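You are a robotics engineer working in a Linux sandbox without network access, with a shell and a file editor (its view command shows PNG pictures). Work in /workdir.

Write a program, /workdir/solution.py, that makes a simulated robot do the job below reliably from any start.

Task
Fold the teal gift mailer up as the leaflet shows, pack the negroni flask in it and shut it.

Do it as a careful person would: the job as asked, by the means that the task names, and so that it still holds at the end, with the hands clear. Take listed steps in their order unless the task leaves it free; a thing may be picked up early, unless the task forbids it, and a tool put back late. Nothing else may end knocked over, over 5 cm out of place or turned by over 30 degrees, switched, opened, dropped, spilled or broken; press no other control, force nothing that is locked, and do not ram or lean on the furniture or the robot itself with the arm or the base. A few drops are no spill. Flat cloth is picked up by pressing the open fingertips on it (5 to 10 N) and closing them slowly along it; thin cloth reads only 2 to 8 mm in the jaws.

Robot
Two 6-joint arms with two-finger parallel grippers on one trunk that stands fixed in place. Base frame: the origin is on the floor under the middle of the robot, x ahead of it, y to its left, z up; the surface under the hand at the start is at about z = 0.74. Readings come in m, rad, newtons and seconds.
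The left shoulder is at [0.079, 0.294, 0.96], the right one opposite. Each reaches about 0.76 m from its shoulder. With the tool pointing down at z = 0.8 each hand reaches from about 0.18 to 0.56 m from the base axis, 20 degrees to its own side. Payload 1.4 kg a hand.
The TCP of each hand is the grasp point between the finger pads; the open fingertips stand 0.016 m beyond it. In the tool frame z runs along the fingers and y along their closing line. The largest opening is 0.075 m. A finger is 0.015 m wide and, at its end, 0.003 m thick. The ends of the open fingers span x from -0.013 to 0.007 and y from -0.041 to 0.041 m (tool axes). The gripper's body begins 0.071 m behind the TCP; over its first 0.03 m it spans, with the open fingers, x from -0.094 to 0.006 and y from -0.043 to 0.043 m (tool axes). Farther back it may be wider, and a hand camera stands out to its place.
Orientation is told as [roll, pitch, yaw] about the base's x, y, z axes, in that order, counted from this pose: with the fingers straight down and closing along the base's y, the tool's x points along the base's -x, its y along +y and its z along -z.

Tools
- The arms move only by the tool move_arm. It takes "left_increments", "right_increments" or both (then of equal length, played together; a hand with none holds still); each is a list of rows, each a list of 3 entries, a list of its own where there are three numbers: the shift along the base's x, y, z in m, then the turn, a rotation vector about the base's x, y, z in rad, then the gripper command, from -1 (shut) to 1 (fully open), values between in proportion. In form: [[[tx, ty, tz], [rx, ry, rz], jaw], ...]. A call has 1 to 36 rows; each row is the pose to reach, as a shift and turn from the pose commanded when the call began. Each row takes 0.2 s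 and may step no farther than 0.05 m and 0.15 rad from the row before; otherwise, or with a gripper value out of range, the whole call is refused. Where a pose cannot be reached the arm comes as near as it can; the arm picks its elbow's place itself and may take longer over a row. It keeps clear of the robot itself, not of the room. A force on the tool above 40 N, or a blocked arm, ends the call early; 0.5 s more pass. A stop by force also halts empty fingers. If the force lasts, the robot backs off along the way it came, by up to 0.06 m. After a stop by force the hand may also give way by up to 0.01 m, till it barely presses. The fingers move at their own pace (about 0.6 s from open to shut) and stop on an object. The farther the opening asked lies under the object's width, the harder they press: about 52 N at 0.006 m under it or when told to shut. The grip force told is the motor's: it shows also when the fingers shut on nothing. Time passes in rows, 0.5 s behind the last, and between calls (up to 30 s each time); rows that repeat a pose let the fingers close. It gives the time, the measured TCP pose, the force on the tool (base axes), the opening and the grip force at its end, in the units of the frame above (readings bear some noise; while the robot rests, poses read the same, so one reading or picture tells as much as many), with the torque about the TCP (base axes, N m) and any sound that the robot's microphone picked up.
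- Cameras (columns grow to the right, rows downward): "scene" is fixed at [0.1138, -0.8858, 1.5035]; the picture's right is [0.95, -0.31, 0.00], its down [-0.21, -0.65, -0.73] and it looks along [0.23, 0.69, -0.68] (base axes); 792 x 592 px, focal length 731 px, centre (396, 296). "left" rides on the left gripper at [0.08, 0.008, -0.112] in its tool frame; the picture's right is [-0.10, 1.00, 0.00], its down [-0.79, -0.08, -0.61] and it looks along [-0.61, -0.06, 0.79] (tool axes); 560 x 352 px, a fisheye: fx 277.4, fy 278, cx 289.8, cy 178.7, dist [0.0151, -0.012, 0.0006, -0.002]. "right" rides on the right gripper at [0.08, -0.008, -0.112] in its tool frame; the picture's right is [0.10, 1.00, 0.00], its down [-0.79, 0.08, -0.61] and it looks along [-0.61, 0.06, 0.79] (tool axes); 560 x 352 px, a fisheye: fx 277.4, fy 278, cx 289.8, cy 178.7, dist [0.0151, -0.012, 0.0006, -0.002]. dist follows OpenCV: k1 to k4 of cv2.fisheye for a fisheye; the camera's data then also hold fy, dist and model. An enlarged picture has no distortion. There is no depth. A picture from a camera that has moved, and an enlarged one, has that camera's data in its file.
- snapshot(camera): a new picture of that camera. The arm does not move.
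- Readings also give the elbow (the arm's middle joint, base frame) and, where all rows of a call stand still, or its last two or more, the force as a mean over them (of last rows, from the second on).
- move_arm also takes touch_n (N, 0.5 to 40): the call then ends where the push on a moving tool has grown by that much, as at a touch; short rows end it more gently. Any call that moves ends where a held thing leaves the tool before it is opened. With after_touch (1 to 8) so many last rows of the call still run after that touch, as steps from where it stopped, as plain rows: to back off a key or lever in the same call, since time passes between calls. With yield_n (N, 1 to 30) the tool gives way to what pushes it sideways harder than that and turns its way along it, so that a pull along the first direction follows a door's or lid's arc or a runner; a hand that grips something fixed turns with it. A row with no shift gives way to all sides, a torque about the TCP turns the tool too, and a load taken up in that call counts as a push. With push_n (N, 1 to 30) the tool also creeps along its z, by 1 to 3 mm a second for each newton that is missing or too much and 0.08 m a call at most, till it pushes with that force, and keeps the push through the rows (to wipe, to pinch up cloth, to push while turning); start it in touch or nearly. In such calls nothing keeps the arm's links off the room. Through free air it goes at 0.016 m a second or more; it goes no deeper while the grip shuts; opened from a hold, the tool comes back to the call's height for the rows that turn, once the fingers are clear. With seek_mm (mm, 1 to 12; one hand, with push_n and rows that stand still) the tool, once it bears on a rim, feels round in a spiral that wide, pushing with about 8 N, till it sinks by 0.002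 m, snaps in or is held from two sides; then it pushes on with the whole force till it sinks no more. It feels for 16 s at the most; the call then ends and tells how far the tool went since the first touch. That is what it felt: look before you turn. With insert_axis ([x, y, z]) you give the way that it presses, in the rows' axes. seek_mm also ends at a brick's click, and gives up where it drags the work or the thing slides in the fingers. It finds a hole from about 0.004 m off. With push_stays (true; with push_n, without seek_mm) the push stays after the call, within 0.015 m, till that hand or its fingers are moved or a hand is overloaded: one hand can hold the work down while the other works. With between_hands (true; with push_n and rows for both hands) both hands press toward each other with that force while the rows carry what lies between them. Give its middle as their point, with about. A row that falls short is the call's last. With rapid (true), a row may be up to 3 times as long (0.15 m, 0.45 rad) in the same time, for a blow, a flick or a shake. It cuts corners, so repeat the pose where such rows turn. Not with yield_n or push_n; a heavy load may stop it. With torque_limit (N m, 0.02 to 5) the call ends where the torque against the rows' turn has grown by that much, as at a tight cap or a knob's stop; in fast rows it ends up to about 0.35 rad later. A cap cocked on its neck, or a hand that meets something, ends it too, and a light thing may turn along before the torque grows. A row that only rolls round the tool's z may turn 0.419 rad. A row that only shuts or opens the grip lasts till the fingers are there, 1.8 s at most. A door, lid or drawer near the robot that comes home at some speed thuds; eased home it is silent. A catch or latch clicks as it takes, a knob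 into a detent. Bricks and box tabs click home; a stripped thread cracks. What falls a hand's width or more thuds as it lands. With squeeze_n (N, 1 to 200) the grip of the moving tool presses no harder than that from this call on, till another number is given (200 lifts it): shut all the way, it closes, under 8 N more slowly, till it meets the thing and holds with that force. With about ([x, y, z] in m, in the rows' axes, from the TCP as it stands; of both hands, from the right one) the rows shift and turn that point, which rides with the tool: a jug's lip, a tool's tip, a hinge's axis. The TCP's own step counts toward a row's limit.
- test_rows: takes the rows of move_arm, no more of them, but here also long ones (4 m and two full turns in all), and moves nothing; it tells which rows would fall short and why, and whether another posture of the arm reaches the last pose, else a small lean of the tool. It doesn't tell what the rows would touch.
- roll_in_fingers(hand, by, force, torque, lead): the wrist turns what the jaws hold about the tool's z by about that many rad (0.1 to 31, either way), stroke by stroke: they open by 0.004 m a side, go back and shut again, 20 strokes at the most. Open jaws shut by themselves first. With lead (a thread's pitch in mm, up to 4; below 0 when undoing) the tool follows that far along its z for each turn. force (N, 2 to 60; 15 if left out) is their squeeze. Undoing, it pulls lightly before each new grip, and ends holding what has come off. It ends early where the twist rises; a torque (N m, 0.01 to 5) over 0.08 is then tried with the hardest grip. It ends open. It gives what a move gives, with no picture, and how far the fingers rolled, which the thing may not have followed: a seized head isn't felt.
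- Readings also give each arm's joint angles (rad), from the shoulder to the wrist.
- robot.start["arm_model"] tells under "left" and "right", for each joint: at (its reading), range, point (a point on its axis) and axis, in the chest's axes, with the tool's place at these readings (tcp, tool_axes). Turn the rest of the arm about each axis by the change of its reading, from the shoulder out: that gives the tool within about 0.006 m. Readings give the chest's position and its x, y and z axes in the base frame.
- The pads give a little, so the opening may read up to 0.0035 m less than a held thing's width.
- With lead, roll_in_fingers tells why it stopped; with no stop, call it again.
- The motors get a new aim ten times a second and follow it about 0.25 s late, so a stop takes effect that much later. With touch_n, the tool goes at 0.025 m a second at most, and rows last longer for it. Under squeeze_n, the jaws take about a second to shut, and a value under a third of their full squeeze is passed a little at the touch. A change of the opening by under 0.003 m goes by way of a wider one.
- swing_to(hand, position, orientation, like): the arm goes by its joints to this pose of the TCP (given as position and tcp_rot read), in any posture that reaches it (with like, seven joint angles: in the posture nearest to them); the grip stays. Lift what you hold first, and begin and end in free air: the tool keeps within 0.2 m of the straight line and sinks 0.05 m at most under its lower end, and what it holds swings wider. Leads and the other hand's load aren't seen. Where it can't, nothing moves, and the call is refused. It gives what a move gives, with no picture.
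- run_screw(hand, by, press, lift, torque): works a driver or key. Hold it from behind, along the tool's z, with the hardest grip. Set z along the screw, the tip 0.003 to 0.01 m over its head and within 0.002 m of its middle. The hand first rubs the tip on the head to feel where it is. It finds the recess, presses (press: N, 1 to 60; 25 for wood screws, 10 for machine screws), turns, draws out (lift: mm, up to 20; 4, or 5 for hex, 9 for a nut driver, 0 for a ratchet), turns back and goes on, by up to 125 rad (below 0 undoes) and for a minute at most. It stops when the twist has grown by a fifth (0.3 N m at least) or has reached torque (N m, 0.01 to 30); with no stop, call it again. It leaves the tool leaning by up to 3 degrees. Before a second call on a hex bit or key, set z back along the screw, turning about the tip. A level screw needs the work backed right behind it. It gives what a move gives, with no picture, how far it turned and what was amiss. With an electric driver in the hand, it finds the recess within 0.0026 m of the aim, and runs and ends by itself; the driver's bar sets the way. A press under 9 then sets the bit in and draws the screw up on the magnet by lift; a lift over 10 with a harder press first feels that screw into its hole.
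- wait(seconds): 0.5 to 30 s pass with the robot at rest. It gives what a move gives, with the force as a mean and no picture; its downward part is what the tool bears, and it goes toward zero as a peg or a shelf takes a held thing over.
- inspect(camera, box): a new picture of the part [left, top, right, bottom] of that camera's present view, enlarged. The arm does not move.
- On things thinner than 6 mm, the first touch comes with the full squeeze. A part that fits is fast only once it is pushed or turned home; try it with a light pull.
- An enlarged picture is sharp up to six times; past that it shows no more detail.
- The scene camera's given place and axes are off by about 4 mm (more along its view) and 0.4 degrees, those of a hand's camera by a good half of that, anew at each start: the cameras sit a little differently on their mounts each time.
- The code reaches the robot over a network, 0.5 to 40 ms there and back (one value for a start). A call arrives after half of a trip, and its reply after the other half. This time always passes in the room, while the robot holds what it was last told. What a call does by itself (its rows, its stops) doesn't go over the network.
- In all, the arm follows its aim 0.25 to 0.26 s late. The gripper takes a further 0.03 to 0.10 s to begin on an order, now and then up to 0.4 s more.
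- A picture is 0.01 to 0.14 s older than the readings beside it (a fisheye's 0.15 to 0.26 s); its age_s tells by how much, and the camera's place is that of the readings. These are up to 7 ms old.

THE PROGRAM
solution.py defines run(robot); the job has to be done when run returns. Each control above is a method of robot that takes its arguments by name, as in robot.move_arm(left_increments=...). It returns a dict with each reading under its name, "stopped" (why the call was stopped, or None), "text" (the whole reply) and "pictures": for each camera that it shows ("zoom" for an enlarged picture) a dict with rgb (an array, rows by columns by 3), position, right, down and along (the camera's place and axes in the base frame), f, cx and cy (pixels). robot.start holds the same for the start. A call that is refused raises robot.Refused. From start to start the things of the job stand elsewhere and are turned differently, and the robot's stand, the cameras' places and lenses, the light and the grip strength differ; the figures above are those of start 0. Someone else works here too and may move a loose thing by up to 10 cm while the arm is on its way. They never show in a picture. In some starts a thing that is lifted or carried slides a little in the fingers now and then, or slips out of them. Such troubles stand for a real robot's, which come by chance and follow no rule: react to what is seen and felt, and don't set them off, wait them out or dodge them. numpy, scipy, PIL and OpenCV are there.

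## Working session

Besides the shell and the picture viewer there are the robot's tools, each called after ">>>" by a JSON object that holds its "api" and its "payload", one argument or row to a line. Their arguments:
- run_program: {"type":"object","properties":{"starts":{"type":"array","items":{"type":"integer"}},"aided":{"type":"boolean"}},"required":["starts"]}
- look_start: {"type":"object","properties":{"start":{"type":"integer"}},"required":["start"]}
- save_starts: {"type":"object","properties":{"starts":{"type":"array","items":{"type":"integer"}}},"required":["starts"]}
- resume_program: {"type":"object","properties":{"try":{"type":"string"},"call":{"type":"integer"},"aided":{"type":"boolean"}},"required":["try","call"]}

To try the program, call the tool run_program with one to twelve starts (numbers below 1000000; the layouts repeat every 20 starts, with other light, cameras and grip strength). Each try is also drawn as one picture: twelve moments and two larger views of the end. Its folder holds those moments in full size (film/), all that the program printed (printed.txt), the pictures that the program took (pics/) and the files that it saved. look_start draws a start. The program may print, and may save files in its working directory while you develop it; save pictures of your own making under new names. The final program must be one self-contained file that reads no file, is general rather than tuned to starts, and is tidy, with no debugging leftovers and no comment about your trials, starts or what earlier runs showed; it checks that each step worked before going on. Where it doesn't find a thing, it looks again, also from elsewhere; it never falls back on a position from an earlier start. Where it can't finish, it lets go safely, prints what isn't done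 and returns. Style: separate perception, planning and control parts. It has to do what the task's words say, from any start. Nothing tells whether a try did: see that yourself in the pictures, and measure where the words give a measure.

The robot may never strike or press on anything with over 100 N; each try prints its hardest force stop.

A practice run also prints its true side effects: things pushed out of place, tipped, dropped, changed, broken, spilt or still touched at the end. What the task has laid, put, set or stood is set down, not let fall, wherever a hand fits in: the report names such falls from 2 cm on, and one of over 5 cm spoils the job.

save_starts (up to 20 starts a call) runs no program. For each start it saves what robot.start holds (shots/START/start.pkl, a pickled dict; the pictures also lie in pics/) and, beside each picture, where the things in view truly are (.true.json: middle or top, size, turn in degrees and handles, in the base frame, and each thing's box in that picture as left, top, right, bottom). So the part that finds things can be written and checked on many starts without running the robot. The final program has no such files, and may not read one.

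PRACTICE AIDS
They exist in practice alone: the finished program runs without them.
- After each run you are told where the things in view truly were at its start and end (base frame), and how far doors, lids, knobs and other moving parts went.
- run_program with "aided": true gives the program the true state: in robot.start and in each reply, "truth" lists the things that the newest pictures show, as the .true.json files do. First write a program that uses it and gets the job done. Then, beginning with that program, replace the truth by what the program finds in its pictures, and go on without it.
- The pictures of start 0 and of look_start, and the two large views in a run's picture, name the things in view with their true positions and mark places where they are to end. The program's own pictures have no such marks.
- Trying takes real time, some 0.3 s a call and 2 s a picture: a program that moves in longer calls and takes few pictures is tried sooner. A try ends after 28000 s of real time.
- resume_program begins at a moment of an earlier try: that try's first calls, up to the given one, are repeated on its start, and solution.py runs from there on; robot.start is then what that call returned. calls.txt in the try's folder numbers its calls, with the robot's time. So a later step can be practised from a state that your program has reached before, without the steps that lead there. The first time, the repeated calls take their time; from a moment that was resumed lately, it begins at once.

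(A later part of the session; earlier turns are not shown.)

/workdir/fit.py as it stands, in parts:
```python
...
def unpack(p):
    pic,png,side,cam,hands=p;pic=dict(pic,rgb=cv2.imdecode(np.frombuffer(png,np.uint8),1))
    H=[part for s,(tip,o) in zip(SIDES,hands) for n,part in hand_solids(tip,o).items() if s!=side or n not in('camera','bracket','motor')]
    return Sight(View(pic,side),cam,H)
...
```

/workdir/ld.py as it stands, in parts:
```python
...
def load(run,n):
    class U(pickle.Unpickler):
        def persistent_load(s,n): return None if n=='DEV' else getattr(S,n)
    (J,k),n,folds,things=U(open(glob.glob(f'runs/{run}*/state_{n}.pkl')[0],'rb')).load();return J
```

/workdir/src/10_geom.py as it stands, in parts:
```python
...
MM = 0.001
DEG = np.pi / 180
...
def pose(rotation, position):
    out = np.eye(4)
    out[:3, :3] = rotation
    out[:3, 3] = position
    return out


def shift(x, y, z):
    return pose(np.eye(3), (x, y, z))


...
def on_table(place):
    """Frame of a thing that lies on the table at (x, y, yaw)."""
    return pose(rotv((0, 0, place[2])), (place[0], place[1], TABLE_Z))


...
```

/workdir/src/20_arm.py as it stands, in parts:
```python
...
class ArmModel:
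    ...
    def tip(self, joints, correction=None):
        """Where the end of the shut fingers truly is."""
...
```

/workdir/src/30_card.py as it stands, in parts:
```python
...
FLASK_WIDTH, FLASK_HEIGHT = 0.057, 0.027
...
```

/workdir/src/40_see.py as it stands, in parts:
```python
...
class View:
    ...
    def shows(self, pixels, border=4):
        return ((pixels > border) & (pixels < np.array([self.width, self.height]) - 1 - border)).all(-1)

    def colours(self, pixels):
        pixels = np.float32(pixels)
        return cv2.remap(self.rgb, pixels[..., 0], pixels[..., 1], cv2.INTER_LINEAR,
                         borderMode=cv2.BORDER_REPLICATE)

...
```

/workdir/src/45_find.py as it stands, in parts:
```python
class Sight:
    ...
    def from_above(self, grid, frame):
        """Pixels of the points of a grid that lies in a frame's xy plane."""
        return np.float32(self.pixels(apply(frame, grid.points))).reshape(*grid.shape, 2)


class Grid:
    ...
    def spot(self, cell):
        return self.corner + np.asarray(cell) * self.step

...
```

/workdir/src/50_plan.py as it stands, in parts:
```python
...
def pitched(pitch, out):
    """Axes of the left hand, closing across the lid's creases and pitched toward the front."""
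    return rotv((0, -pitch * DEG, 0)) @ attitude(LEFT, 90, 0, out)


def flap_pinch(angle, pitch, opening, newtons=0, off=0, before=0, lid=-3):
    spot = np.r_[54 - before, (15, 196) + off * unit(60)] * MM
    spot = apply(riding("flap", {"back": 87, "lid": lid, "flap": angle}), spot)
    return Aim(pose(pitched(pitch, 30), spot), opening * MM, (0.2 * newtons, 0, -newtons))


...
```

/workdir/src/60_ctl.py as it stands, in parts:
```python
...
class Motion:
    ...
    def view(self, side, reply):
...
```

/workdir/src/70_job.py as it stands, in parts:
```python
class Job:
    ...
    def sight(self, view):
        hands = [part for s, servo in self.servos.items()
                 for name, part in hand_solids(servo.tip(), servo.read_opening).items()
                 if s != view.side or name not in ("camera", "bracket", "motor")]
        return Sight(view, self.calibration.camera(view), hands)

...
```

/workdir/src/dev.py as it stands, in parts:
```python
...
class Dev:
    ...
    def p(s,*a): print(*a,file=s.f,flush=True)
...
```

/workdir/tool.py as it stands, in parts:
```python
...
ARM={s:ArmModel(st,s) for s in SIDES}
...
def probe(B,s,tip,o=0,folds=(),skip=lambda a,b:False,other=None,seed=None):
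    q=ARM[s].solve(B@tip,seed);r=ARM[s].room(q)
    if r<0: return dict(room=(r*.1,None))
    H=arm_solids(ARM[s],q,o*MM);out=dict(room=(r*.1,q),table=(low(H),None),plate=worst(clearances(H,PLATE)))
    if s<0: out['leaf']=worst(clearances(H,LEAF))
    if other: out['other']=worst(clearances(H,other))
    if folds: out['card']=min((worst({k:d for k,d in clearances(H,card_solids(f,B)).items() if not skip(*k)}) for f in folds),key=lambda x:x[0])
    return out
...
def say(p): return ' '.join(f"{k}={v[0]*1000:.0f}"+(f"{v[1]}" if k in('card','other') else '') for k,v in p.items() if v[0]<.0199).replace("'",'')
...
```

View /workdir/pics/lay.png

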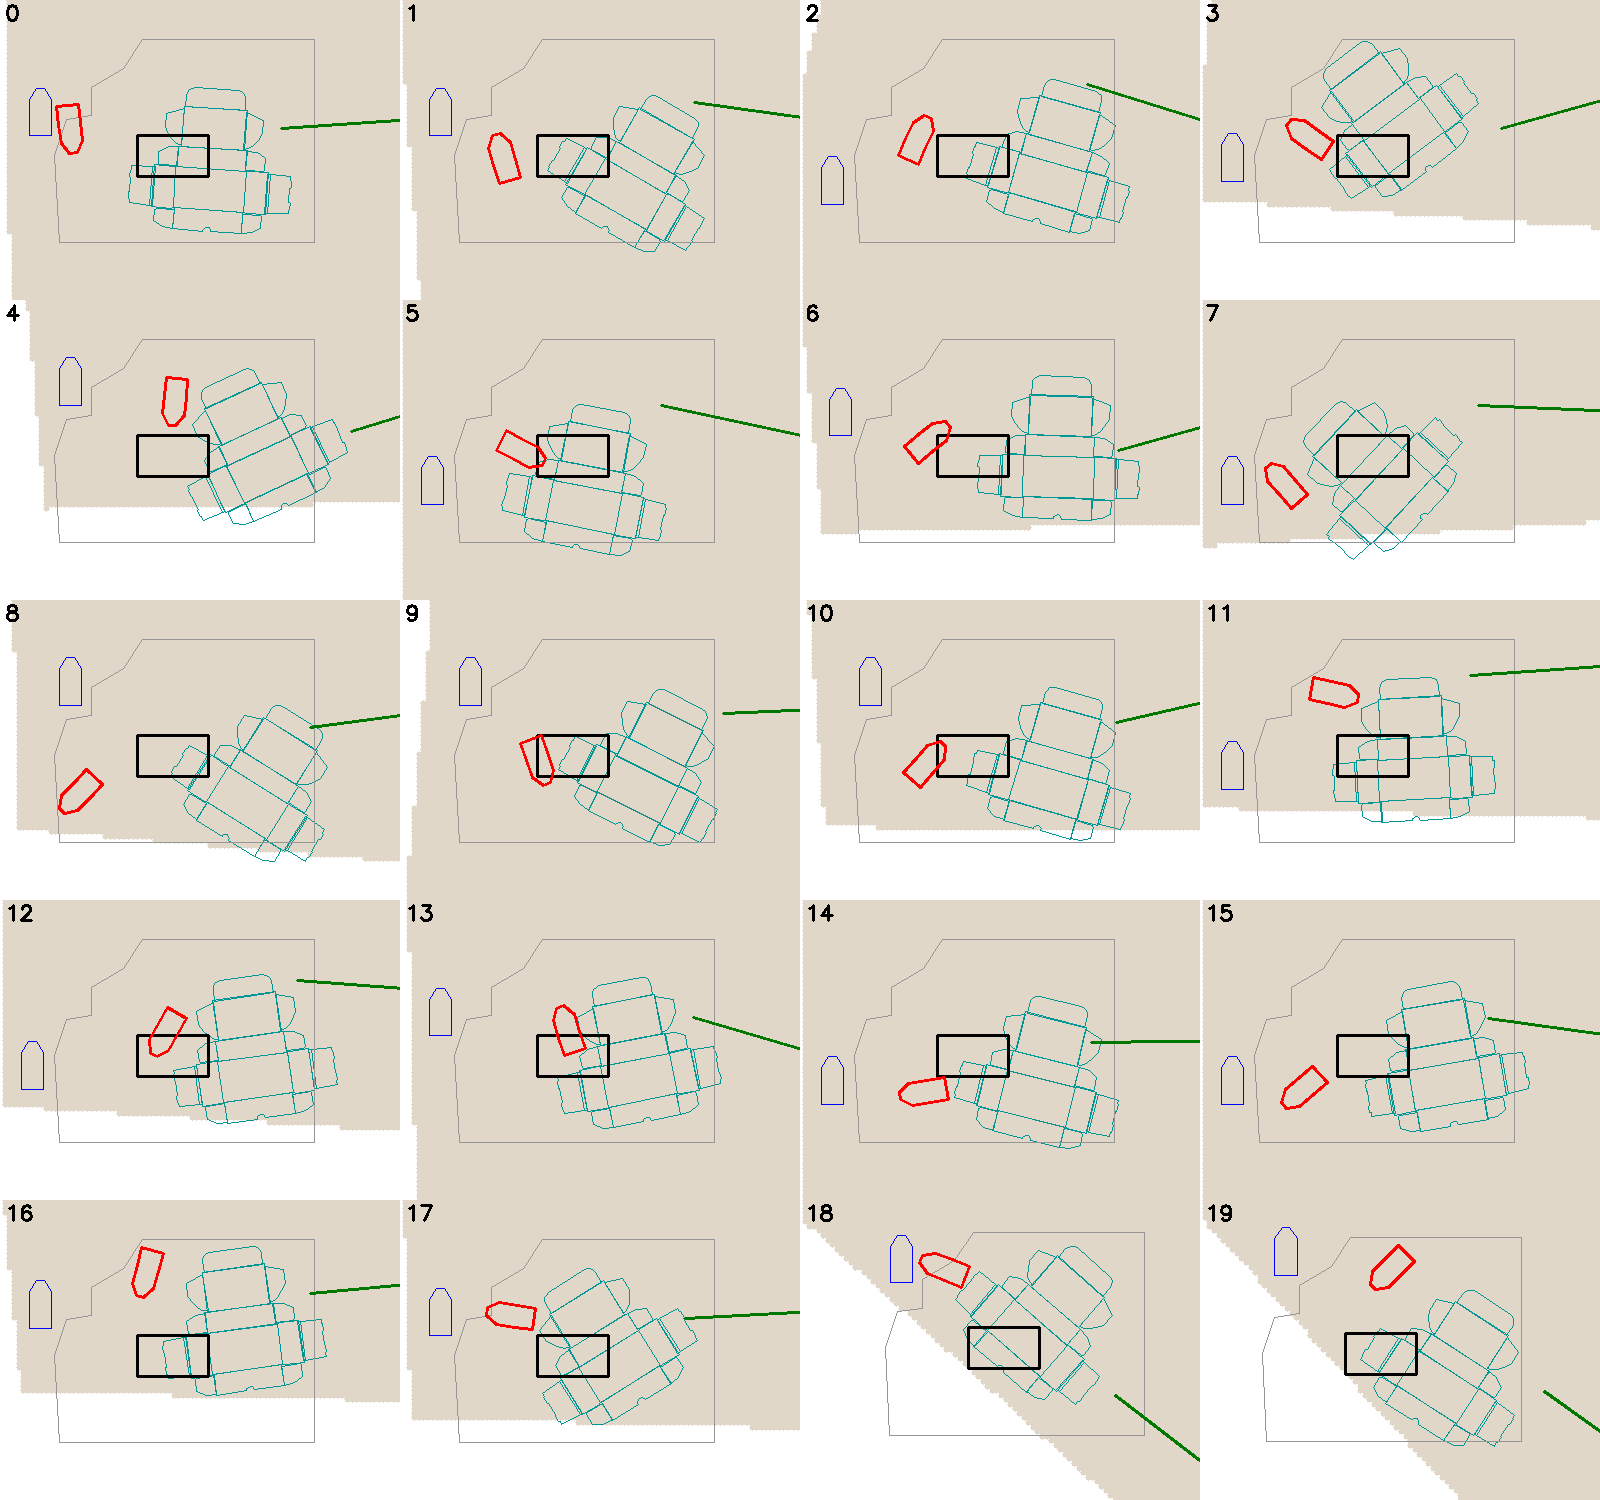

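View /workdir/runs/084_start19/pics/459_scene.png

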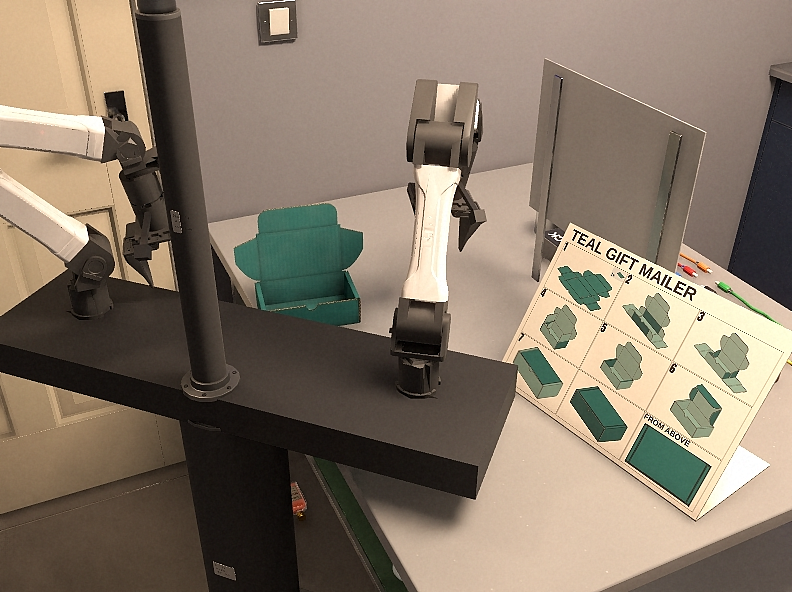

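```bash
cd /workdir; sed -n '/#### step 14/,$p' runs/084_start1/dev.txt | sed -E 's/[LR][fb]ear=[0-9]+ //g; s/[LR](top|inner|outer)=[0-9]+ ?//g' | cut -c1-200 | head -44; echo; sed -n '/#### step 14/,$p' runs/084_start12/dev.txt | sed -E 's/[LR][fb]ear=[0-9]+ //g; s/[LR](top|inner|outer)=[0-9]+ ?//g' | cut -c1-200 | head -26; sed -n '/^def find_flask/,/^class /p' src/45_find.py
```

```text
#### step 14 fold the tuck flap t=635 real=1164
383 travel  l[71,33,227] e[-2,-2,-3] F[-4,2,-1] o60.3 r[-70,253,148] e[0,-2,-2] F[-1,-0,1] o75.0 |  (377,69,4.0) 
384 fold_flap  l[73,15,193] e[2,-0,-3] F[-3,1,11] o2.0 | flap=5.7 lid=-2.7 (380,68,5.0) 
385 fold_flap  l[33,16,170] e[-3,1,-5] F[-1,-1,8] o2.1 | flap=70 lid=0.8 (378,68,4.0) 
386 fold_flap  l[32,15,163] e[-0,0,0] F[-2,2,5] o12.5 | flap=65 lid=5.0 (378,68,4.0) 
387 fold_flap  l[37,15,160] e[3,0,9] F[-2,0,8] o16.0 | flap=70 lid=2.6 (378,68,4.0) 
388 fold_flap  l[46,15,155] e[6,-0,17] F[-3,1,9] o20.7 | flap=78 lid=-0.2 (378,68,4.0) tilt2
390 fold_flap  l[-1,33,193] e[1,-2,5] F[0,0,-2] o34.1 | flap=44 (378,68,4.0) 
391 travel  l[-51,109,202] e[4,-1,2] F[-3,1,-1] o34.1 |  (378,68,4.0) 
392 survey>swing>swing  l[-86,139,199] e[-1,-1,-1] F[-3,2,-1] o74.9 r[-85,139,201] e[-0,-1,1] F[0,0,-1] o75.0 |  (378,68,4.0) 
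## 394 fit (385,74,3.7) front=87 back=83 lid=3.9 flap=48 Lwing=85 Rwing=85 a=0.77 1s
##   true (7,6,-0.3) flap=44
== checkpoint 394
#### step 15 shut the lid t=661 real=1215
395 travel  l[27,-27,150] e[-2,3,-0] F[0,1,1] o74.9 r[-5,88,68] e[0,-1,0] F[-2,-1,1] o0.0 |  (378,68,4.0) 
396 hold>feel_down  r[-5,89,62] e[-0,0,-1] F[-0,-0,2] o0.0 |  (378,68,4.0) 
397 hold>feel_down  r[-5,90,59] e[0,1,-1] F[-0,-0,2] o0.0 |  (378,68,4.0) 
398 hold>feel_down  r[-5,88,58] e[-0,-1,1] F[-3,-2,4] o0.0 |  (378,68,4.0) 
399 hold>feel_down  r[-5,88,57] e[-0,-1,3] F[-3,-4,8] o0.0 |  (378,68,4.0) 
400 hold>bear  r[-6,89,54] e[-1,1,-3] F[0,-4,21] o0.0 | (378,68,4.0) 
401 push  l[16,-30,150] e[6,0,-1] F[6,-1,-1] o72.0 | lid=8.2 (378,68,4.0) 
402 push  l[-4,-30,150] e[8,-0,1] F[5,0,-0] o72.2 | lid=14 back=90 (378,68,4.0) 
403 push  l[-28,-31,140] e[2,-1,1] F[3,2,4] o72.2 | lid=32 (378,68,4.0) 
404 push  l[-38,-36,127] e[1,-6,2] F[-1,3,4] o72.8 | Rwing=88 flap=27 lid=44 (378,68,4.0) 
405 shut_lid  l[-46,-33,128] e[-18,-3,9] F[-8,-0,7] o55.5 | flap=2.5 lid=53 (378,68,4.0) 
406 push  l[-50,-33,117] e[-23,-3,5] F[-5,-2,7] o49.7 | flap=9.0 lid=65 back=85 (379,69,4.0) 
407 push  l[-52,-27,104] e[-28,3,-4] F[-7,0,6] o42.6 | lid=72 (388,70,0.0) 
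408 push  l[-53,-24,95] e[-32,6,-11] F[-9,1,6] o37.2 | Rwing=91 flap=12 lid=76 (394,70,-2.0) 
409 push  l[-49,-23,91] e[-28,7,-13] F[-8,2,6] o34.7 | flap=16 (400,71,-3.0) 
410 push  l[-50,-23,87] e[-28,7,-14] F[-10,5,6] o34.7 | lid=79 (400,71,-3.0) 
411 push  l[-51,-23,83] e[-26,7,-15] F[-12,4,8] o34.7 |  (400,71,-3.0) 
412 push  l[-52,-22,73] e[-24,8,-17] F[-12,4,8] o34.6 | Rwing=94 flap=20 lid=84 (401,71,-4.0) 
413 push  l[-39,-25,75] e[-8,5,-8] F[-9,5,6] o35.7 | Rwing=97 lid=82 (413,69,-6.0) 
414 push  l[-39,-26,67] e[-5,4,-8] F[-10,6,6] o36.9 | Rwing=100 lid=85 (413,69,-6.0) 
415 push  l[-39,-26,62] e[-3,4,-5] F[-10,6,7] o37.1 | Rwing=103 lid=88 (413,69,-6.0) 
416 push  l[-39,-28,63] e[-1,2,-2] F[-9,5,-0] o35.2 | flap=7.6 lid=90 (414,69,-5.0) 
417 push  l[-37,-35,70] e[10,-5,11] F[-2,3,3] o46.1 | Rwing=97 flap=18 lid=84 (414,69,-5.0) 
418 push  l[-36,-43,76] e[23,-13,17] F[0,-1,-0] o59.8 | lid=81 (414,69,-5.0) 
419 push  l[-59,-35,61] e[6,-5,5] F[-1,0,2] o71.8 | Rwing=101 lid=91 Lwing=89 (414,69,-5.0) 
420 push  l[-67,-31,53] e[-2,-1,1] F[-8,7,23] o71.6 | Rwing=88 flap=22 (414,69,-5.0) 
422 shut_lid  l[-64,-32,144] e[2,-2,1] F[1,-0,-2] o71.8 |  (414,69,-5.0) 
423 lift  r[-3,88,116] e[3,-0,-2] F[-0,-0,-2] o0.0 | lid=52 (405,68,-10.0) 
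424 survey>swing>swing  l[-85,139,201] e[0,-1,1] F[1,-2,0] o74.7 r[-86,139,200] e[-1,-1,0] F[4,2,1] o75.0 |  (404,80,-12.0) 
## 426 fit (410,83,-12.1) front=87 back=87 lid=49 flap=22 Lwing=81 Rwing=83 a=0.72 2s

#### step 14 fold the tuck flap t=622 real=1146
381 carry>swing>swing  l[-58,27,85] e[1,-1,0] F[-2,1,0] o35.5 r[-70,253,149] e[-0,-2,-1] F[-2,1,-1] o75.0 |  (376,65,3.0) 
382 carry  l[-56,27,23] e[-0,-1,-1] F[-2,1,2] o2.2 |  (374,64,3.0) 
383 carry  l[-54,28,83] e[0,-1,-2] F[0,0,-1] o30.1 |  (393,64,1.0) 
384 carry>survey>swing>swing  l[-86,141,199] e[-1,1,-1] F[2,-1,1] o74.6 r[-86,139,200] e[-1,-1,-0] F[0,-0,-3] o75.0 |  (393,64,1.0) 
## 386 fit (386,70,1.3) front=86 back=82 lid=5.9 Lwing=85 Rwing=85 a=0.80 1s
##   true (-7,6,0.3) back=87 lid=0.9
387 travel  l[76,36,229] e[3,1,-0] F[-2,1,-1] o59.8 r[-70,253,150] e[-0,-2,0] F[-0,1,1] o75.0 |  (393,64,1.0) 
388 fold_flap  l[72,16,192] e[1,1,-4] F[-1,2,11] o2.0 | flap=5.2 lid=-2.6 (398,63,2.0) 
389 fold_flap  l[33,17,168] e[-3,2,-7] F[-1,-1,7] o2.0 | flap=70 lid=1.3 (397,63,1.0) 
390 fold_flap  l[30,16,162] e[-2,1,-1] F[0,-0,2] o12.4 | flap=62 lid=7.2 (397,63,1.0) 
391 fold_flap  l[35,14,155] e[1,-1,4] F[-0,0,7] o16.9 |  (397,63,1.0) 
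392 fold_flap  l[43,15,148] e[3,-0,10] F[-1,-1,9] o20.4 | flap=59 lid=10 (397,63,1.0) 
394 fold_flap  l[-0,33,194] e[2,-2,6] F[2,-2,-2] o34.1 | flap=32 lid=1.4 back=89 (397,63,1.0) 
395 travel  l[-50,111,202] e[5,1,2] F[-2,1,-2] o34.1 |  (397,63,1.0) 
396 survey>swing>swing  l[-86,141,200] e[-1,1,-0] F[-1,-0,-1] o75.0 r[-86,139,200] e[-1,-1,-0] F[-0,-0,-2] o75.0 |  (397,63,1.0) 
## 398 fit (390,69,1.7) front=87 back=86 lid=4.7 flap=36 Lwing=84 Rwing=85 a=0.79 1s
##   true (-7,6,0.7) back=89 lid=1.4 flap=32
399 travel  l[28,38,219] e[-5,3,-2] F[-1,1,2] o60.2 r[-70,254,150] e[-0,-1,-0] F[-0,0,1] o75.0 |  (397,63,1.0) 
400 fold_flap  l[49,17,186] e[-1,2,-4] F[-1,0,6] o2.0 |  (412,63,2.0) 
401 fold_flap  l[33,17,169] e[-3,2,-7] F[-1,-1,8] o2.0 | flap=66 (411,64,2.0) 
402 fold_flap  l[31,16,162] e[-1,1,-1] F[-1,1,4] o12.4 | flap=59 lid=7.9 (411,64,2.0) 
403 fold_flap  l[35,15,155] e[1,-0,4] F[-2,2,8] o16.8 | lid=10 (411,64,2.0) 
404 fold_flap  l[44,14,149] e[3,-1,11] F[-1,0,8] o20.4 |  (411,64,2.0) 
406 fold_flap  l[-0,33,195] e[2,-2,7] F[2,-1,-0] o33.8 | flap=33 lid=1.5 (411,64,2.0) 
407 travel  l[-50,111,203] e[5,1,3] F[-2,1,-2] o33.8 |  (411,64,2.0) 
def find_flask(sight, ground=shift(0.42, 0.1, TABLE_Z), span=(0.32, 0.5)):
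    """Frame under the middle of the flask's body, with x toward its cap; or None.

    The flask is sought lying on the xy plane of the frame `ground`, within the span.
    """
    grid = Grid((-span[0], span[0]), (-span[1], span[1]), 0.0015)
    pixels = sight.from_above(grid, ground @ shift(0, 0, FLASK_HEIGHT / 2))
    r, g, b = np.moveaxis(sight.view.colours(pixels) * sight.view.shows(pixels, 0)[..., None], 2, 0)
    red = (r > 1.7 * g + 6) & (g < 1.9 * b + 8)
    gold = grid.spot(np.argwhere((g > 1.7 * b + 6) & (r < 1.8 * g) & (r > 0.8 * g))[:, ::-1])
    patches = []
    for bridge in (25, 45):
        count, labels = cv2.connectedComponents(cv2.dilate(np.uint8(red), np.ones((bridge, bridge), np.uint8)))
        patches += [np.float32(np.argwhere(red & (labels == label))[:, ::-1]) for label in range(1, count)]
    patches = sorted((np.float32(grid.spot(cells)) for cells in patches if len(cells) > 0.0003 / grid.step ** 2),
                     key=len, reverse=True)
    for measure in (flask_by_body, flask_by_cap):
        for patch in patches:
            place = measure(patch, gold)
            if place is not None:
                return ground @ pose(rotv((0, 0, place[2])), (*place[:2], 0))
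    return None


class Table:
```

```bash
cd /workdir; sed -n '/#### step 14/,$p' runs/084_start0/dev.txt | sed -E 's/[LR][fb]ear=[0-9]+ //g; s/[LR](top|inner|outer)=[0-9]+ ?//g' | cut -c1-200 | head -44; cat fl.py
```

```text
#### step 14 fold the tuck flap t=592 real=1044
367 travel  l[73,34,230] e[2,-1,-0] F[-4,1,-1] o59.6 r[-70,254,150] e[-0,-1,-0] F[-4,0,-1] o75.0 |  (379,67,7.0) 
368 fold_flap  l[72,16,193] e[3,1,-2] F[1,2,15] o2.0 | flap=7.8 lid=-3.4 (383,66,8.0) 
369 fold_flap  l[35,18,169] e[-1,3,-7] F[-2,-1,8] o2.2 | flap=71 lid=-0.1 (383,66,7.0) 
370 fold_flap  l[33,17,163] e[0,2,0] F[-3,1,5] o12.6 | flap=68 lid=2.4 (383,67,7.0) 
371 fold_flap  l[36,17,152] e[2,2,2] F[-3,1,7] o16.2 | flap=90 lid=-0.7 (383,67,7.0) 
372 fold_flap  l[41,17,136] e[1,2,-2] F[-2,0,6] o20.4 | flap=124 (383,67,7.0) tilt2
374 fold_flap  l[1,32,193] e[3,-3,6] F[-1,0,-2] o34.2 | flap=71 (383,67,7.0) 
375 travel  l[-50,110,201] e[5,-0,1] F[-3,0,-2] o34.2 |  (383,67,7.0) 
376 survey>swing>swing  l[-86,140,199] e[-1,0,-1] F[-1,-1,-1] o75.0 r[-87,141,200] e[-2,1,-0] F[0,-1,-3] o75.0 |  (383,67,7.0) 
## 378 fit (379,69,7.5) front=86 back=82 lid=5.5 flap=65 Lwing=84 Rwing=86 a=0.81 1s
##   true (-4,2,0.5) back=87 lid=-1.3 flap=71
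== checkpoint 378
#### step 15 shut the lid t=616 real=1086
379 carry>swing>swing  l[-59,28,85] e[0,-0,-0] F[-2,3,0] o36.1 r[-70,255,149] e[0,0,-1] F[1,0,1] o75.0 |  (383,67,7.0) 
380 carry  l[-55,30,24] e[0,2,0] F[-2,0,4] o2.2 |  (382,67,8.0) 
381 carry  l[-52,27,83] e[2,-1,-2] F[1,0,-2] o30.2 |  (393,69,2.0) 
382 carry>survey>swing>swing  l[-84,141,201] e[1,1,1] F[3,-1,1] o75.0 r[-85,141,201] e[-0,1,1] F[2,0,-2] o75.0 |  (393,69,2.0) 
## 384 fit (389,71,2.5) front=87 back=82 lid=5.8 flap=65 Lwing=84 Rwing=86 a=0.82 1s
##   true (-4,2,0.5) back=87 lid=-0.8 flap=71
385 travel  l[32,-31,153] e[6,-1,2] F[-1,-0,0] o75.0 r[-5,90,68] e[0,1,-0] F[-4,-2,1] o0.0 | flap=76 (393,67,2.0) 
386 hold>feel_down  r[-5,89,63] e[-0,0,0] F[0,-0,2] o0.0 | flap=71 (393,67,2.0) 
387 hold>feel_down  r[-6,89,60] e[-1,-0,0] F[1,-1,2] o0.0 |  (393,67,2.0) 
388 hold>feel_down  r[-6,88,59] e[-1,-1,2] F[1,-2,4] o0.0 |  (393,67,2.0) 
389 hold>feel_down  r[-7,88,58] e[-2,-1,4] F[1,-3,8] o0.0 |  (393,67,2.0) 
390 hold>bear  r[-8,89,54] e[-1,2,-4] F[3,-3,22] o0.0 | (393,67,2.0) 
391 push  l[14,-30,151] e[4,0,-1] F[5,-1,0] o72.0 | lid=7.2 (393,67,2.0) 
392 push  l[-5,-30,149] e[6,-0,1] F[5,-1,2] o72.2 | lid=15 back=90 (393,67,2.0) 
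393 push  l[-28,-31,140] e[2,-1,1] F[2,0,2] o72.2 | lid=31 (393,67,2.0) 
394 push  l[-41,-32,127] e[-1,-2,2] F[1,1,4] o72.0 | Rwing=90 lid=45 (393,67,2.0) 
395 shut_lid  l[-27,-32,116] e[1,-2,2] F[4,0,1] o51.2 |  (393,67,2.0) 
396 push  l[-27,-31,114] e[-0,-1,1] F[3,-1,1] o48.4 | flap=78 (393,67,2.0) 
397 push  l[-28,-29,108] e[-4,1,-0] F[2,-0,1] o42.3 | flap=91 lid=48 (393,67,2.0) 
398 push  l[-27,-29,104] e[-6,1,-3] F[0,-0,2] o36.4 | flap=104 lid=51 (393,67,2.0) 
399 push  l[-16,-29,107] e[4,1,2] F[-2,1,1] o31.9 | flap=125 lid=43 (393,67,2.0) 
400 push  l[-19,-31,104] e[3,-1,2] F[1,-0,2] o31.6 | lid=45 (393,67,2.0) 
401 push  l[-22,-31,99] e[2,-1,2] F[1,1,3] o33.9 | flap=123 lid=48 (393,67,2.0) 
402 push  l[-27,-30,90] e[0,-0,-1] F[0,1,4] o33.9 | lid=55 (393,67,2.0) 
403 push  l[-27,-30,86] e[4,-0,2] F[2,-0,3] o32.8 | flap=127 (392,68,2.0) 
404 push  l[-33,-30,76] e[1,0,2] F[2,-1,3] o39.5 | flap=117 lid=63 (392,68,2.0) 
405 push  l[-36,-30,68] e[0,-0,1] F[0,2,4] o36.7 | lid=71 Lwing=88 (392,68,2.0) 
  !! 406 move_arm ['stopped in row 2 (left hand): the held thing left the tool; the commanded pose is now the measured one']
407 push  l[-35,-30,67] e[3,-0,2] F[-1,1,1] o32.5 | lid=75 (392,68,2.0) 
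408 push  l[-36,-32,68] e[11,-2,9] F[2,2,3] o45.1 | flap=107 lid=73 (392,68,2.0) 
from fit import *
ims=[]
for f in sys.argv[1:]:
    p,a=pickle.load(open('runs/'+f+'.pkl','rb'));s=unpack(p);r,g,b=np.moveaxis(s.view.rgb,2,0);x=find_flask(s,*a);print(None if x is None else np.r_[x[:2,3]/MM,np.arctan2(x[1,0],x[0,0])/DEG])
    red = (r > 1.8 * g + 8) & (g < 2.2 * b + 10);gold=(g > 1.7 * b + 6) & (r < 1.8 * g) & (r > 0.8 * g)
    im=np.uint8(s.view.rgb);m=im//3;m[red]=(255,0,0);m[gold]=(255,255,0);ims.append(np.hstack([im,m])[:260])
cv2.imwrite('pics/m.png',np.vstack(ims)[...,::-1])
```

```bash
cd /workdir; cat > a4.py <<'EOF'
from tool import *
C=pickle.load(open('cors.pkl','rb'))
for place in((.38,.07,0),(.40,.07,0),(.40,-.01,0),(.42,.07,0),(.40,.07,-.25)):
  B=on_table(place)
  for out in(20,30,45,60):
    r=[]
    for pitch in range(64,135,4):
        a=flap_pinch(pitch+13,pitch,0,lid=-10);p=probe(B,1,pose(pitched(pitch,out),a.tip[:3,3]))
        if p['room'][0]<.008 or p['plate'][0]<.015: break
        q=p['room'][1]
    print(place,out,pitch-4,q/DEG,say(p))
print(ARM[1].low/DEG,ARM[1].high/DEG)
EOF
python3 a4.py; python3 fl.py 084_start19/flask_398_1 $(cd runs; ls 084_start0/flask_3[23]* 084_start12/flask_34* | sed 's/.pkl//' | sed -n '2p;7p')
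```

```text
(0.38, 0.07, 0) 20 80 [ 46.8  26.6 154.6 -80.6 116.1 -81.9] room=-6
(0.38, 0.07, 0) 30 72 [ 39.6  13.9 156.7 -64.8  98.  -78.5] room=7
(0.38, 0.07, 0) 45 64 [ 27.5   6.6 155.3 -52.7  70.5 -77.6] room=8
(0.38, 0.07, 0) 60 72 [ 17.9  20.8 156.8 -75.5  47.4 -82.6] room=7
(0.4, 0.07, 0) 20 80 [ 43.8  27.8 151.2 -78.8 113.2 -82.5] room=-2
(0.4, 0.07, 0) 30 76 [ 37.4  21.4 154.4 -73.7  96.5 -81.5] room=7
(0.4, 0.07, 0) 45 76 [ 26.9  23.  156.3 -78.9  71.3 -83.4] room=-0
(0.4, 0.07, 0) 60 76 [ 16.9  27.  153.1 -80.4  46.5 -84.5] room=-0
(0.4, -0.01, 0) 20 84 [ 53.9  38.  136.5 -77.7 123.6 -84.2] room=2
(0.4, -0.01, 0) 30 84 [ 49.5  36.9 141.8 -83.1 109.3 -85.2] room=-6
(0.4, -0.01, 0) 45 80 [ 40.8  32.  146.1 -81.   85.4 -83.5] room=-1
(0.4, -0.01, 0) 60 76 [ 31.4  30.4 145.2 -77.6  60.9 -81.7] room=7
(0.42, 0.07, 0) 20 80 [ 41.1  29.1 147.7 -76.7 110.5 -83. ] room=2
(0.42, 0.07, 0) 30 80 [ 35.3  28.7 151.3 -81.3  94.9 -84.2] room=-5
(0.42, 0.07, 0) 45 76 [ 25.   24.6 152.  -76.1  69.5 -83.7] room=5
(0.42, 0.07, 0) 60 76 [ 15.7  28.5 148.5 -77.2  45.4 -84.7] room=6
(0.4, 0.07, -0.25) 20 80 [ 36.8  27.2 153.9 -81.7  92.1 -86.2] room=-7
(0.4, 0.07, -0.25) 30 76 [ 29.6  21.4 154.1 -73.   74.9 -86.2] room=8
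(0.4, 0.07, -0.25) 45 80 [ 19.7  29.3 152.2 -82.3  50.3 -88.8] room=-7
(0.4, 0.07, -0.25) 60 80 [ 12.   32.5 145.  -76.8  27.7 -90.9] room=4
[-148.  -88.   23.  -88.    2. -118.] [173. 118. 162.  88. 178. 118.]
None
[361.5 273.6 106.1]
```

View /workdir/pics/m.png

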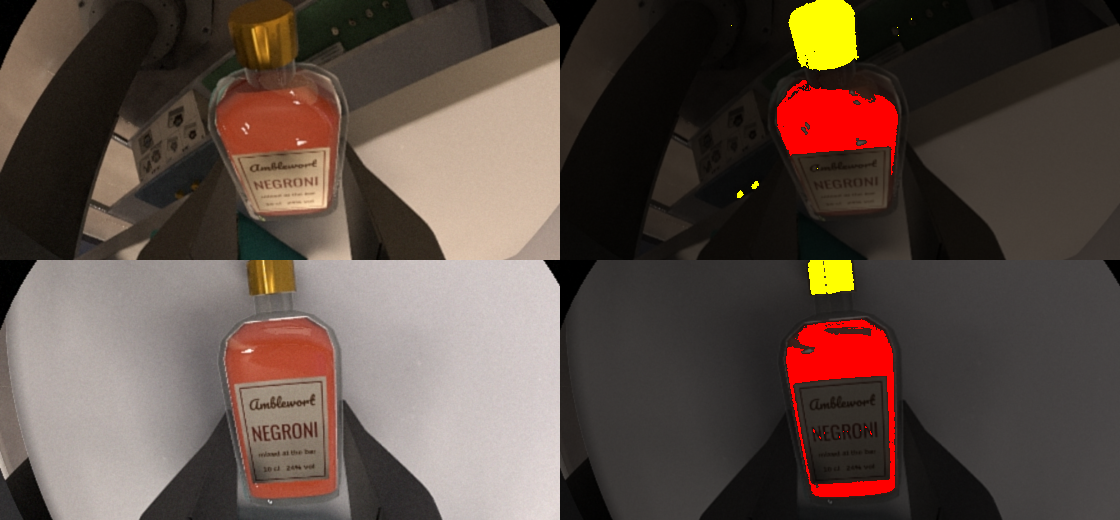

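```bash
cd /workdir; sed -n '/^def flask_by_body/,/^def find_flask/p' src/45_find.py; cat fit.py | head -20; cat > a5.py <<'EOF'
from fit import *
p,a=pickle.load(open('runs/084_start19/flask_398_1.pkl','rb'));sight=unpack(p);ground,span=a
grid = Grid((-span[0], span[0]), (-span[1], span[1]), 0.0015)
pixels = sight.from_above(grid, ground @ shift(0, 0, FLASK_HEIGHT / 2))
r, g, b = np.moveaxis(sight.view.colours(pixels) * sight.view.shows(pixels, 0)[..., None], 2, 0)
red = (r > 1.7 * g + 6) & (g < 1.9 * b + 8);gold=(g > 1.7 * b + 6) & (r < 1.8 * g) & (r > 0.8 * g)
for m in red,gold:
    s=grid.spot(np.argwhere(m)[:,::-1])/MM;print(len(s),np.percentile(s,[0,5,50,95,100],axis=0).T)
EOF
python3 a5.py
```

```text
def flask_by_body(red, gold):
    """The flask's place from red points that span its whole body, or None."""
    middle, size, angle = cv2.minAreaRect(red / np.float32(MM))
    if not (40 < min(size) < 75 and 78 < max(size) < 130):
        return None
    middle, yaw = np.array(middle) * MM, (angle + 90 * (size[1] > size[0])) * DEG
    along, across = ((gold - middle) @ rotv((0, 0, yaw))[:2, :2]).T
    vote = np.sign(along[(np.abs(np.abs(along) - 0.068) < 0.018) & (np.abs(across) < 0.025)]).sum()
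    return (*middle, yaw + np.pi * (vote < 0)) if abs(vote) > 25 else None


def flask_by_cap(red, gold):
    """The flask's place from its cap and its red shoulder, which is all that a slanting view may show."""
    shoulder = red.mean(0)
    cap = gold[np.linalg.norm(gold - shoulder, axis=1) < 0.08]
    if len(cap) < 100 or np.linalg.norm(red - shoulder, axis=1).max() > 0.045 or cap.std(0).max() > 0.018:
        return None
    way = cap.mean(0) - shoulder
    return *(shoulder + way / 2 - 0.049 * way / np.linalg.norm(way)), np.arctan2(way[1], way[0])


def find_flask(sight, ground=shift(0.42, 0.1, TABLE_Z), span=(0.32, 0.5)):
import solution as S, sys, glob
from solution import *
def unpack(p):
    pic,png,side,cam,hands=p;pic=dict(pic,rgb=cv2.imdecode(np.frombuffer(png,np.uint8),1))
    H=[part for s,(tip,o) in zip(SIDES,hands) for n,part in hand_solids(tip,o).items() if s!=side or n not in('camera','bracket','motor')]
    return Sight(View(pic,side),cam,H)
def load(f):
    a,g,d,tr=pickle.load(open(f,'rb'));return [unpack(p) for p in a],[Mailer(*x) for x in g],d,tr
def draw(F,m,z=2):
    out=[]
    for s in F.sights:
        im=cv2.resize(np.uint8(s.view.rgb)[...,::-1],None,fx=z,fy=z,interpolation=cv2.INTER_CUBIC)
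        _,_,px,n=F.edges(s,m,PANELS);off,fo=F.teal_ends(s,px,n,3)
        for p,o,f in zip(px,off,fo): cv2.circle(im,tuple(np.int32((p+.5)*z)),1,(0,255,255) if f and abs(o)<1.5 else (0,0,255),-1)
        out.append(im)
    return out
if __name__=='__main__':
    ims=[]
    for pat in sys.argv[1:]:
        for f in sorted(glob.glob('runs/'+pat+'.pkl')):
886 [[-23.5   9.9  27.5  47.   54.5]
 [-27.  -25.5   0.   22.5  27. ]]
244 [[-19.   -0.9  71.   83.   84.5]
 [-12.  -12.   -1.5  47.   58.5]]
```

```bash
cd /workdir; grep -B3 -A3 '!! 36' runs/084_start12/dev.txt | cut -c1-170; sed -n '/#### step 8/,/#### step 9/p' runs/084_start7/dev.txt | grep -E 'push|travel' | cut -c1-150 | head -18;  sed -n '/#### step 5/,/#### step 6/p' runs/084_start6/dev.txt | grep -vE 'feel_down|swing|true' | cut -c1-170 | head -34; sed -n '/#### step 8/,/#### step 9/p' runs/084_start19/dev.txt | grep -E '##' | cut -c1-150
```

```text
33 drag_blank>bear  l[17,164,2] e[-0,0,-1] F[0,2,14] o0.0 r[2,44,6] e[-0,-0,-0] F[-1,0,13] o0.0 |  (323,-146,8.0) 
34 drag_blank>slide  l[24,188,2] e[-2,-7,0] F[1,-6,11] o0.0 r[2,20,6] e[-4,8,0] F[0,-4,9] o0.0 |  (321,-129,7.0) 
35 drag_blank>slide  l[34,224,3] e[-2,-3,0] F[1,-6,9] o0.0 r[5,-17,7] e[-4,3,1] F[-1,-4,10] o0.0 |  (320,-100,6.0) 
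  !! 36 move_arm ['stopped in row 2 (left hand): the force on the tool passed its limit at 40 N (the readings are from after the stop); the commanded pose is now the meas
## FAIL 36 bring_blank>drag_blank>slide an arm was stopped on its way
36 drag_blank>slide  l[41,250,3] e[0,0,0] F[-2,1,1] o0.0 r[9,-44,8] e[0,-0,0] F[2,5,3] o0.0 |  (319,-77,5.0) 
37 retreat  l[39,244,99] e[2,-5,-1] F[0,-1,-2] o12.0 |  (319,-77,5.0) 
217 travel  r[85,122,21] e[0,-1,-1] F[-2,-0,1] o0.0 |  (378,100,-16.0) 
218 push  r[62,123,23] e[-1,1,-1] F[3,-1,-2] o0.0 | Rbear=10 back=74 (378,100,-16.0) 
219 push  r[42,121,25] e[-3,2,-2] F[1,0,-2] o0.0 | Rbear=34 back=83 (378,100,-16.0) 
220 push  r[34,108,31] e[2,-1,2] F[2,0,-3] o0.0 | Rbear=61 Rwing=4.1 back=86 (384,102,-12.0) 
221 push  r[27,90,33] e[0,-3,3] F[-1,-2,1] o0.0 | Rbear=96 back=76 (384,102,-12.0) 
222 push  r[29,78,32] e[2,-2,2] F[-2,-3,2] o0.0 | Rbear=112 (384,102,-12.0) 
223 push  r[31,73,29] e[-1,1,-0] F[-3,-3,2] o0.0 | Rbear=120 (384,102,-12.0) 
224 push  r[33,70,29] e[0,-0,-1] F[-1,-2,1] o0.0 | Rbear=124 (384,102,-12.0) 
226 travel  r[-7,125,92] e[5,-10,4] F[0,0,-1] o0.0 | Rbear=71 (384,102,-12.0) 
227 travel  r[-87,124,20] e[-2,4,-4] F[0,-2,1] o0.0 |  (384,102,-12.0) 
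228 push  r[-58,116,28] e[2,-5,4] F[-3,-2,2] o0.0 | Rfear=-3.2 (384,102,-12.0) 
229 push  r[-46,116,25] e[-4,-3,-1] F[-5,-3,4] o0.0 | Rfear=15 front=84 (384,102,-12.0) 
230 push  r[-32,110,25] e[-3,2,-1] F[-5,-3,3] o0.0 | Rfear=59 (386,102,-11.0) 
231 push  r[-22,98,25] e[1,5,-1] F[-5,-4,2] o0.0 | Rfear=101 (387,102,-10.0) 
232 push  r[-24,84,26] e[0,4,-1] F[-2,-4,2] o0.0 | Rfear=132 (387,102,-10.0) 
233 push  r[-25,72,28] e[3,-0,1] F[-2,-3,2] o0.0 | Rfear=143 front=81 (387,102,-10.0) 
234 push  r[-27,67,29] e[3,-3,3] F[-1,-4,1] o0.0 | Rfear=146 front=77 (387,102,-10.0) 
236 travel  r[-9,127,90] e[3,-8,2] F[1,1,-1] o0.0 | front=75 Rfear=85 (387,102,-10.0) 
#### step 5 crease the front wall t=144 real=252
115 carry  l[-61,29,22] e[1,1,-1] F[-1,-1,4] o2.1 |  (354,42,-5.0) 
116 carry  l[-79,26,81] e[2,-2,0] F[0,-1,-2] o30.2 |  (378,44,1.0) 
## 119 fit (378,48,0.8) front=71 Lfear=11 a=0.88 1s
120 travel  l[-69,120,95] e[1,0,-0] F[-1,-0,1] o0.0 r[38,-4,12] e[-0,1,0] F[-2,-3,1] o0.0 |  (378,44,1.0) 
124 hold>bear  r[36,-6,2] e[-3,0,-3] F[2,-5,21] o0.0 |  (378,44,1.0) 
125 travel  l[-90,24,29] e[-5,4,-4] F[1,-0,2] o0.0 |  (378,44,1.0) 
126 push  l[-64,18,46] e[2,-2,3] F[-1,-2,-4] o0.0 | front=80 (378,44,1.0) 
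127 push  l[-50,19,45] e[0,-1,-0] F[-4,1,1] o0.0 | front=99 (378,44,1.0) 
128 push  l[-39,21,38] e[-4,1,-3] F[-9,1,5] o0.0 | front=116 Louter=-3.2 Ltop=2.7 (378,44,1.0) 
129 push  l[-28,23,31] e[-3,3,-4] F[-9,0,5] o0.0 | front=135 Lfear=-0.5 Louter=0.0 (379,44,1.0) 
130 bear  l[-27,24,28] e[0,1,-3] F[-7,-1,7] o0.0 | front=138 Lfear=-5.3 Rfear=-5.4 (379,44,1.0) 
133 crease_front  l[-70,108,97] e[5,-2,2] F[-1,-1,-2] o0.0 | Lfear=1.5 front=82 Rfear=-1.3 (379,45,1.0) 
134 lift  r[43,-9,90] e[3,-2,1] F[1,-1,-2] o0.0 |  (379,44,1.0) 
## 137 fit (379,47,0.7) front=80 Lwing=-4.1 a=0.84 1s
138 travel  l[-70,120,95] e[0,-0,-0] F[-0,-0,2] o0.0 r[38,-3,12] e[-0,2,0] F[-3,-3,0] o0.0 |  (379,44,1.0) 
142 hold>bear  r[35,-6,2] e[-3,0,-3] F[3,-6,22] o0.0 |  (379,45,1.0) 
143 travel  l[-88,24,30] e[-4,4,-4] F[0,1,2] o0.0 |  (379,45,1.0) 
144 push  l[-64,19,46] e[2,-1,3] F[0,-0,-3] o0.0 |  (379,45,1.0) 
145 push  l[-49,20,46] e[0,-0,0] F[-3,0,2] o0.0 | front=101 (379,45,1.0) 
146 push  l[-33,23,41] e[2,3,0] F[-4,0,2] o0.0 | front=122 (379,45,1.0) 
147 push  l[-24,22,33] e[1,2,-1] F[-7,4,8] o0.0 | front=138 Lfear=-3.6 Rfear=-3.9 (379,45,1.0) 
148 bear  l[-23,24,31] e[1,2,-2] F[-5,-4,7] o0.0 | front=140 Lfear=-13 Rfear=-11 (379,45,1.0) 
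151 crease_front  l[-70,109,98] e[5,-1,3] F[-0,-0,-2] o0.0 | Lfear=-3.5 front=84 Rfear=-1.1 (379,45,1.0) 
152 lift  r[41,-8,90] e[3,-1,0] F[1,2,-2] o0.0 |  (378,45,1.0) 
## 155 fit (378,48,0.8) front=82 Lfear=-3.2 Lwing=-3.8 a=0.89 1s
== checkpoint 155
#### step 6 raise the back wall t=227 real=385
#### step 8 fold the right ears in t=338 real=583
## 221 fit (388,64,-15.2) front=78 back=72 Lfear=74 Lbear=76 Rwing=-3.6 a=0.92 1s
##   true (6,1,-0.2) Rwing=1.2 Lwing=1.2
## 249 fit (410,73,-0.9) front=80 back=73 Lfear=70 Lbear=75 Rbear=80 Rtop=3.4 a=0.89 1s
##   true (7,2,0.1) Rwing=1.1 Lfear=74
## 255 fit (388,62,-15.1) front=78 back=72 Lfear=71 Lbear=76 Rbear=81 Rtop=4.2 Rinner=3.3 a=0.87 1s
##   true (6,1,-0.1) Rwing=1.1 Rtop=1.0
## 274 fit (402,67,-5.9) front=69 back=70 Lfear=70 Lbear=75 Rfear=89 Rbear=81 a=0.66 1s
##   true (7,1,0.1) Rwing=1.1 Lfear=74
#### step 9 roll the left wall over t=440 real=768
```

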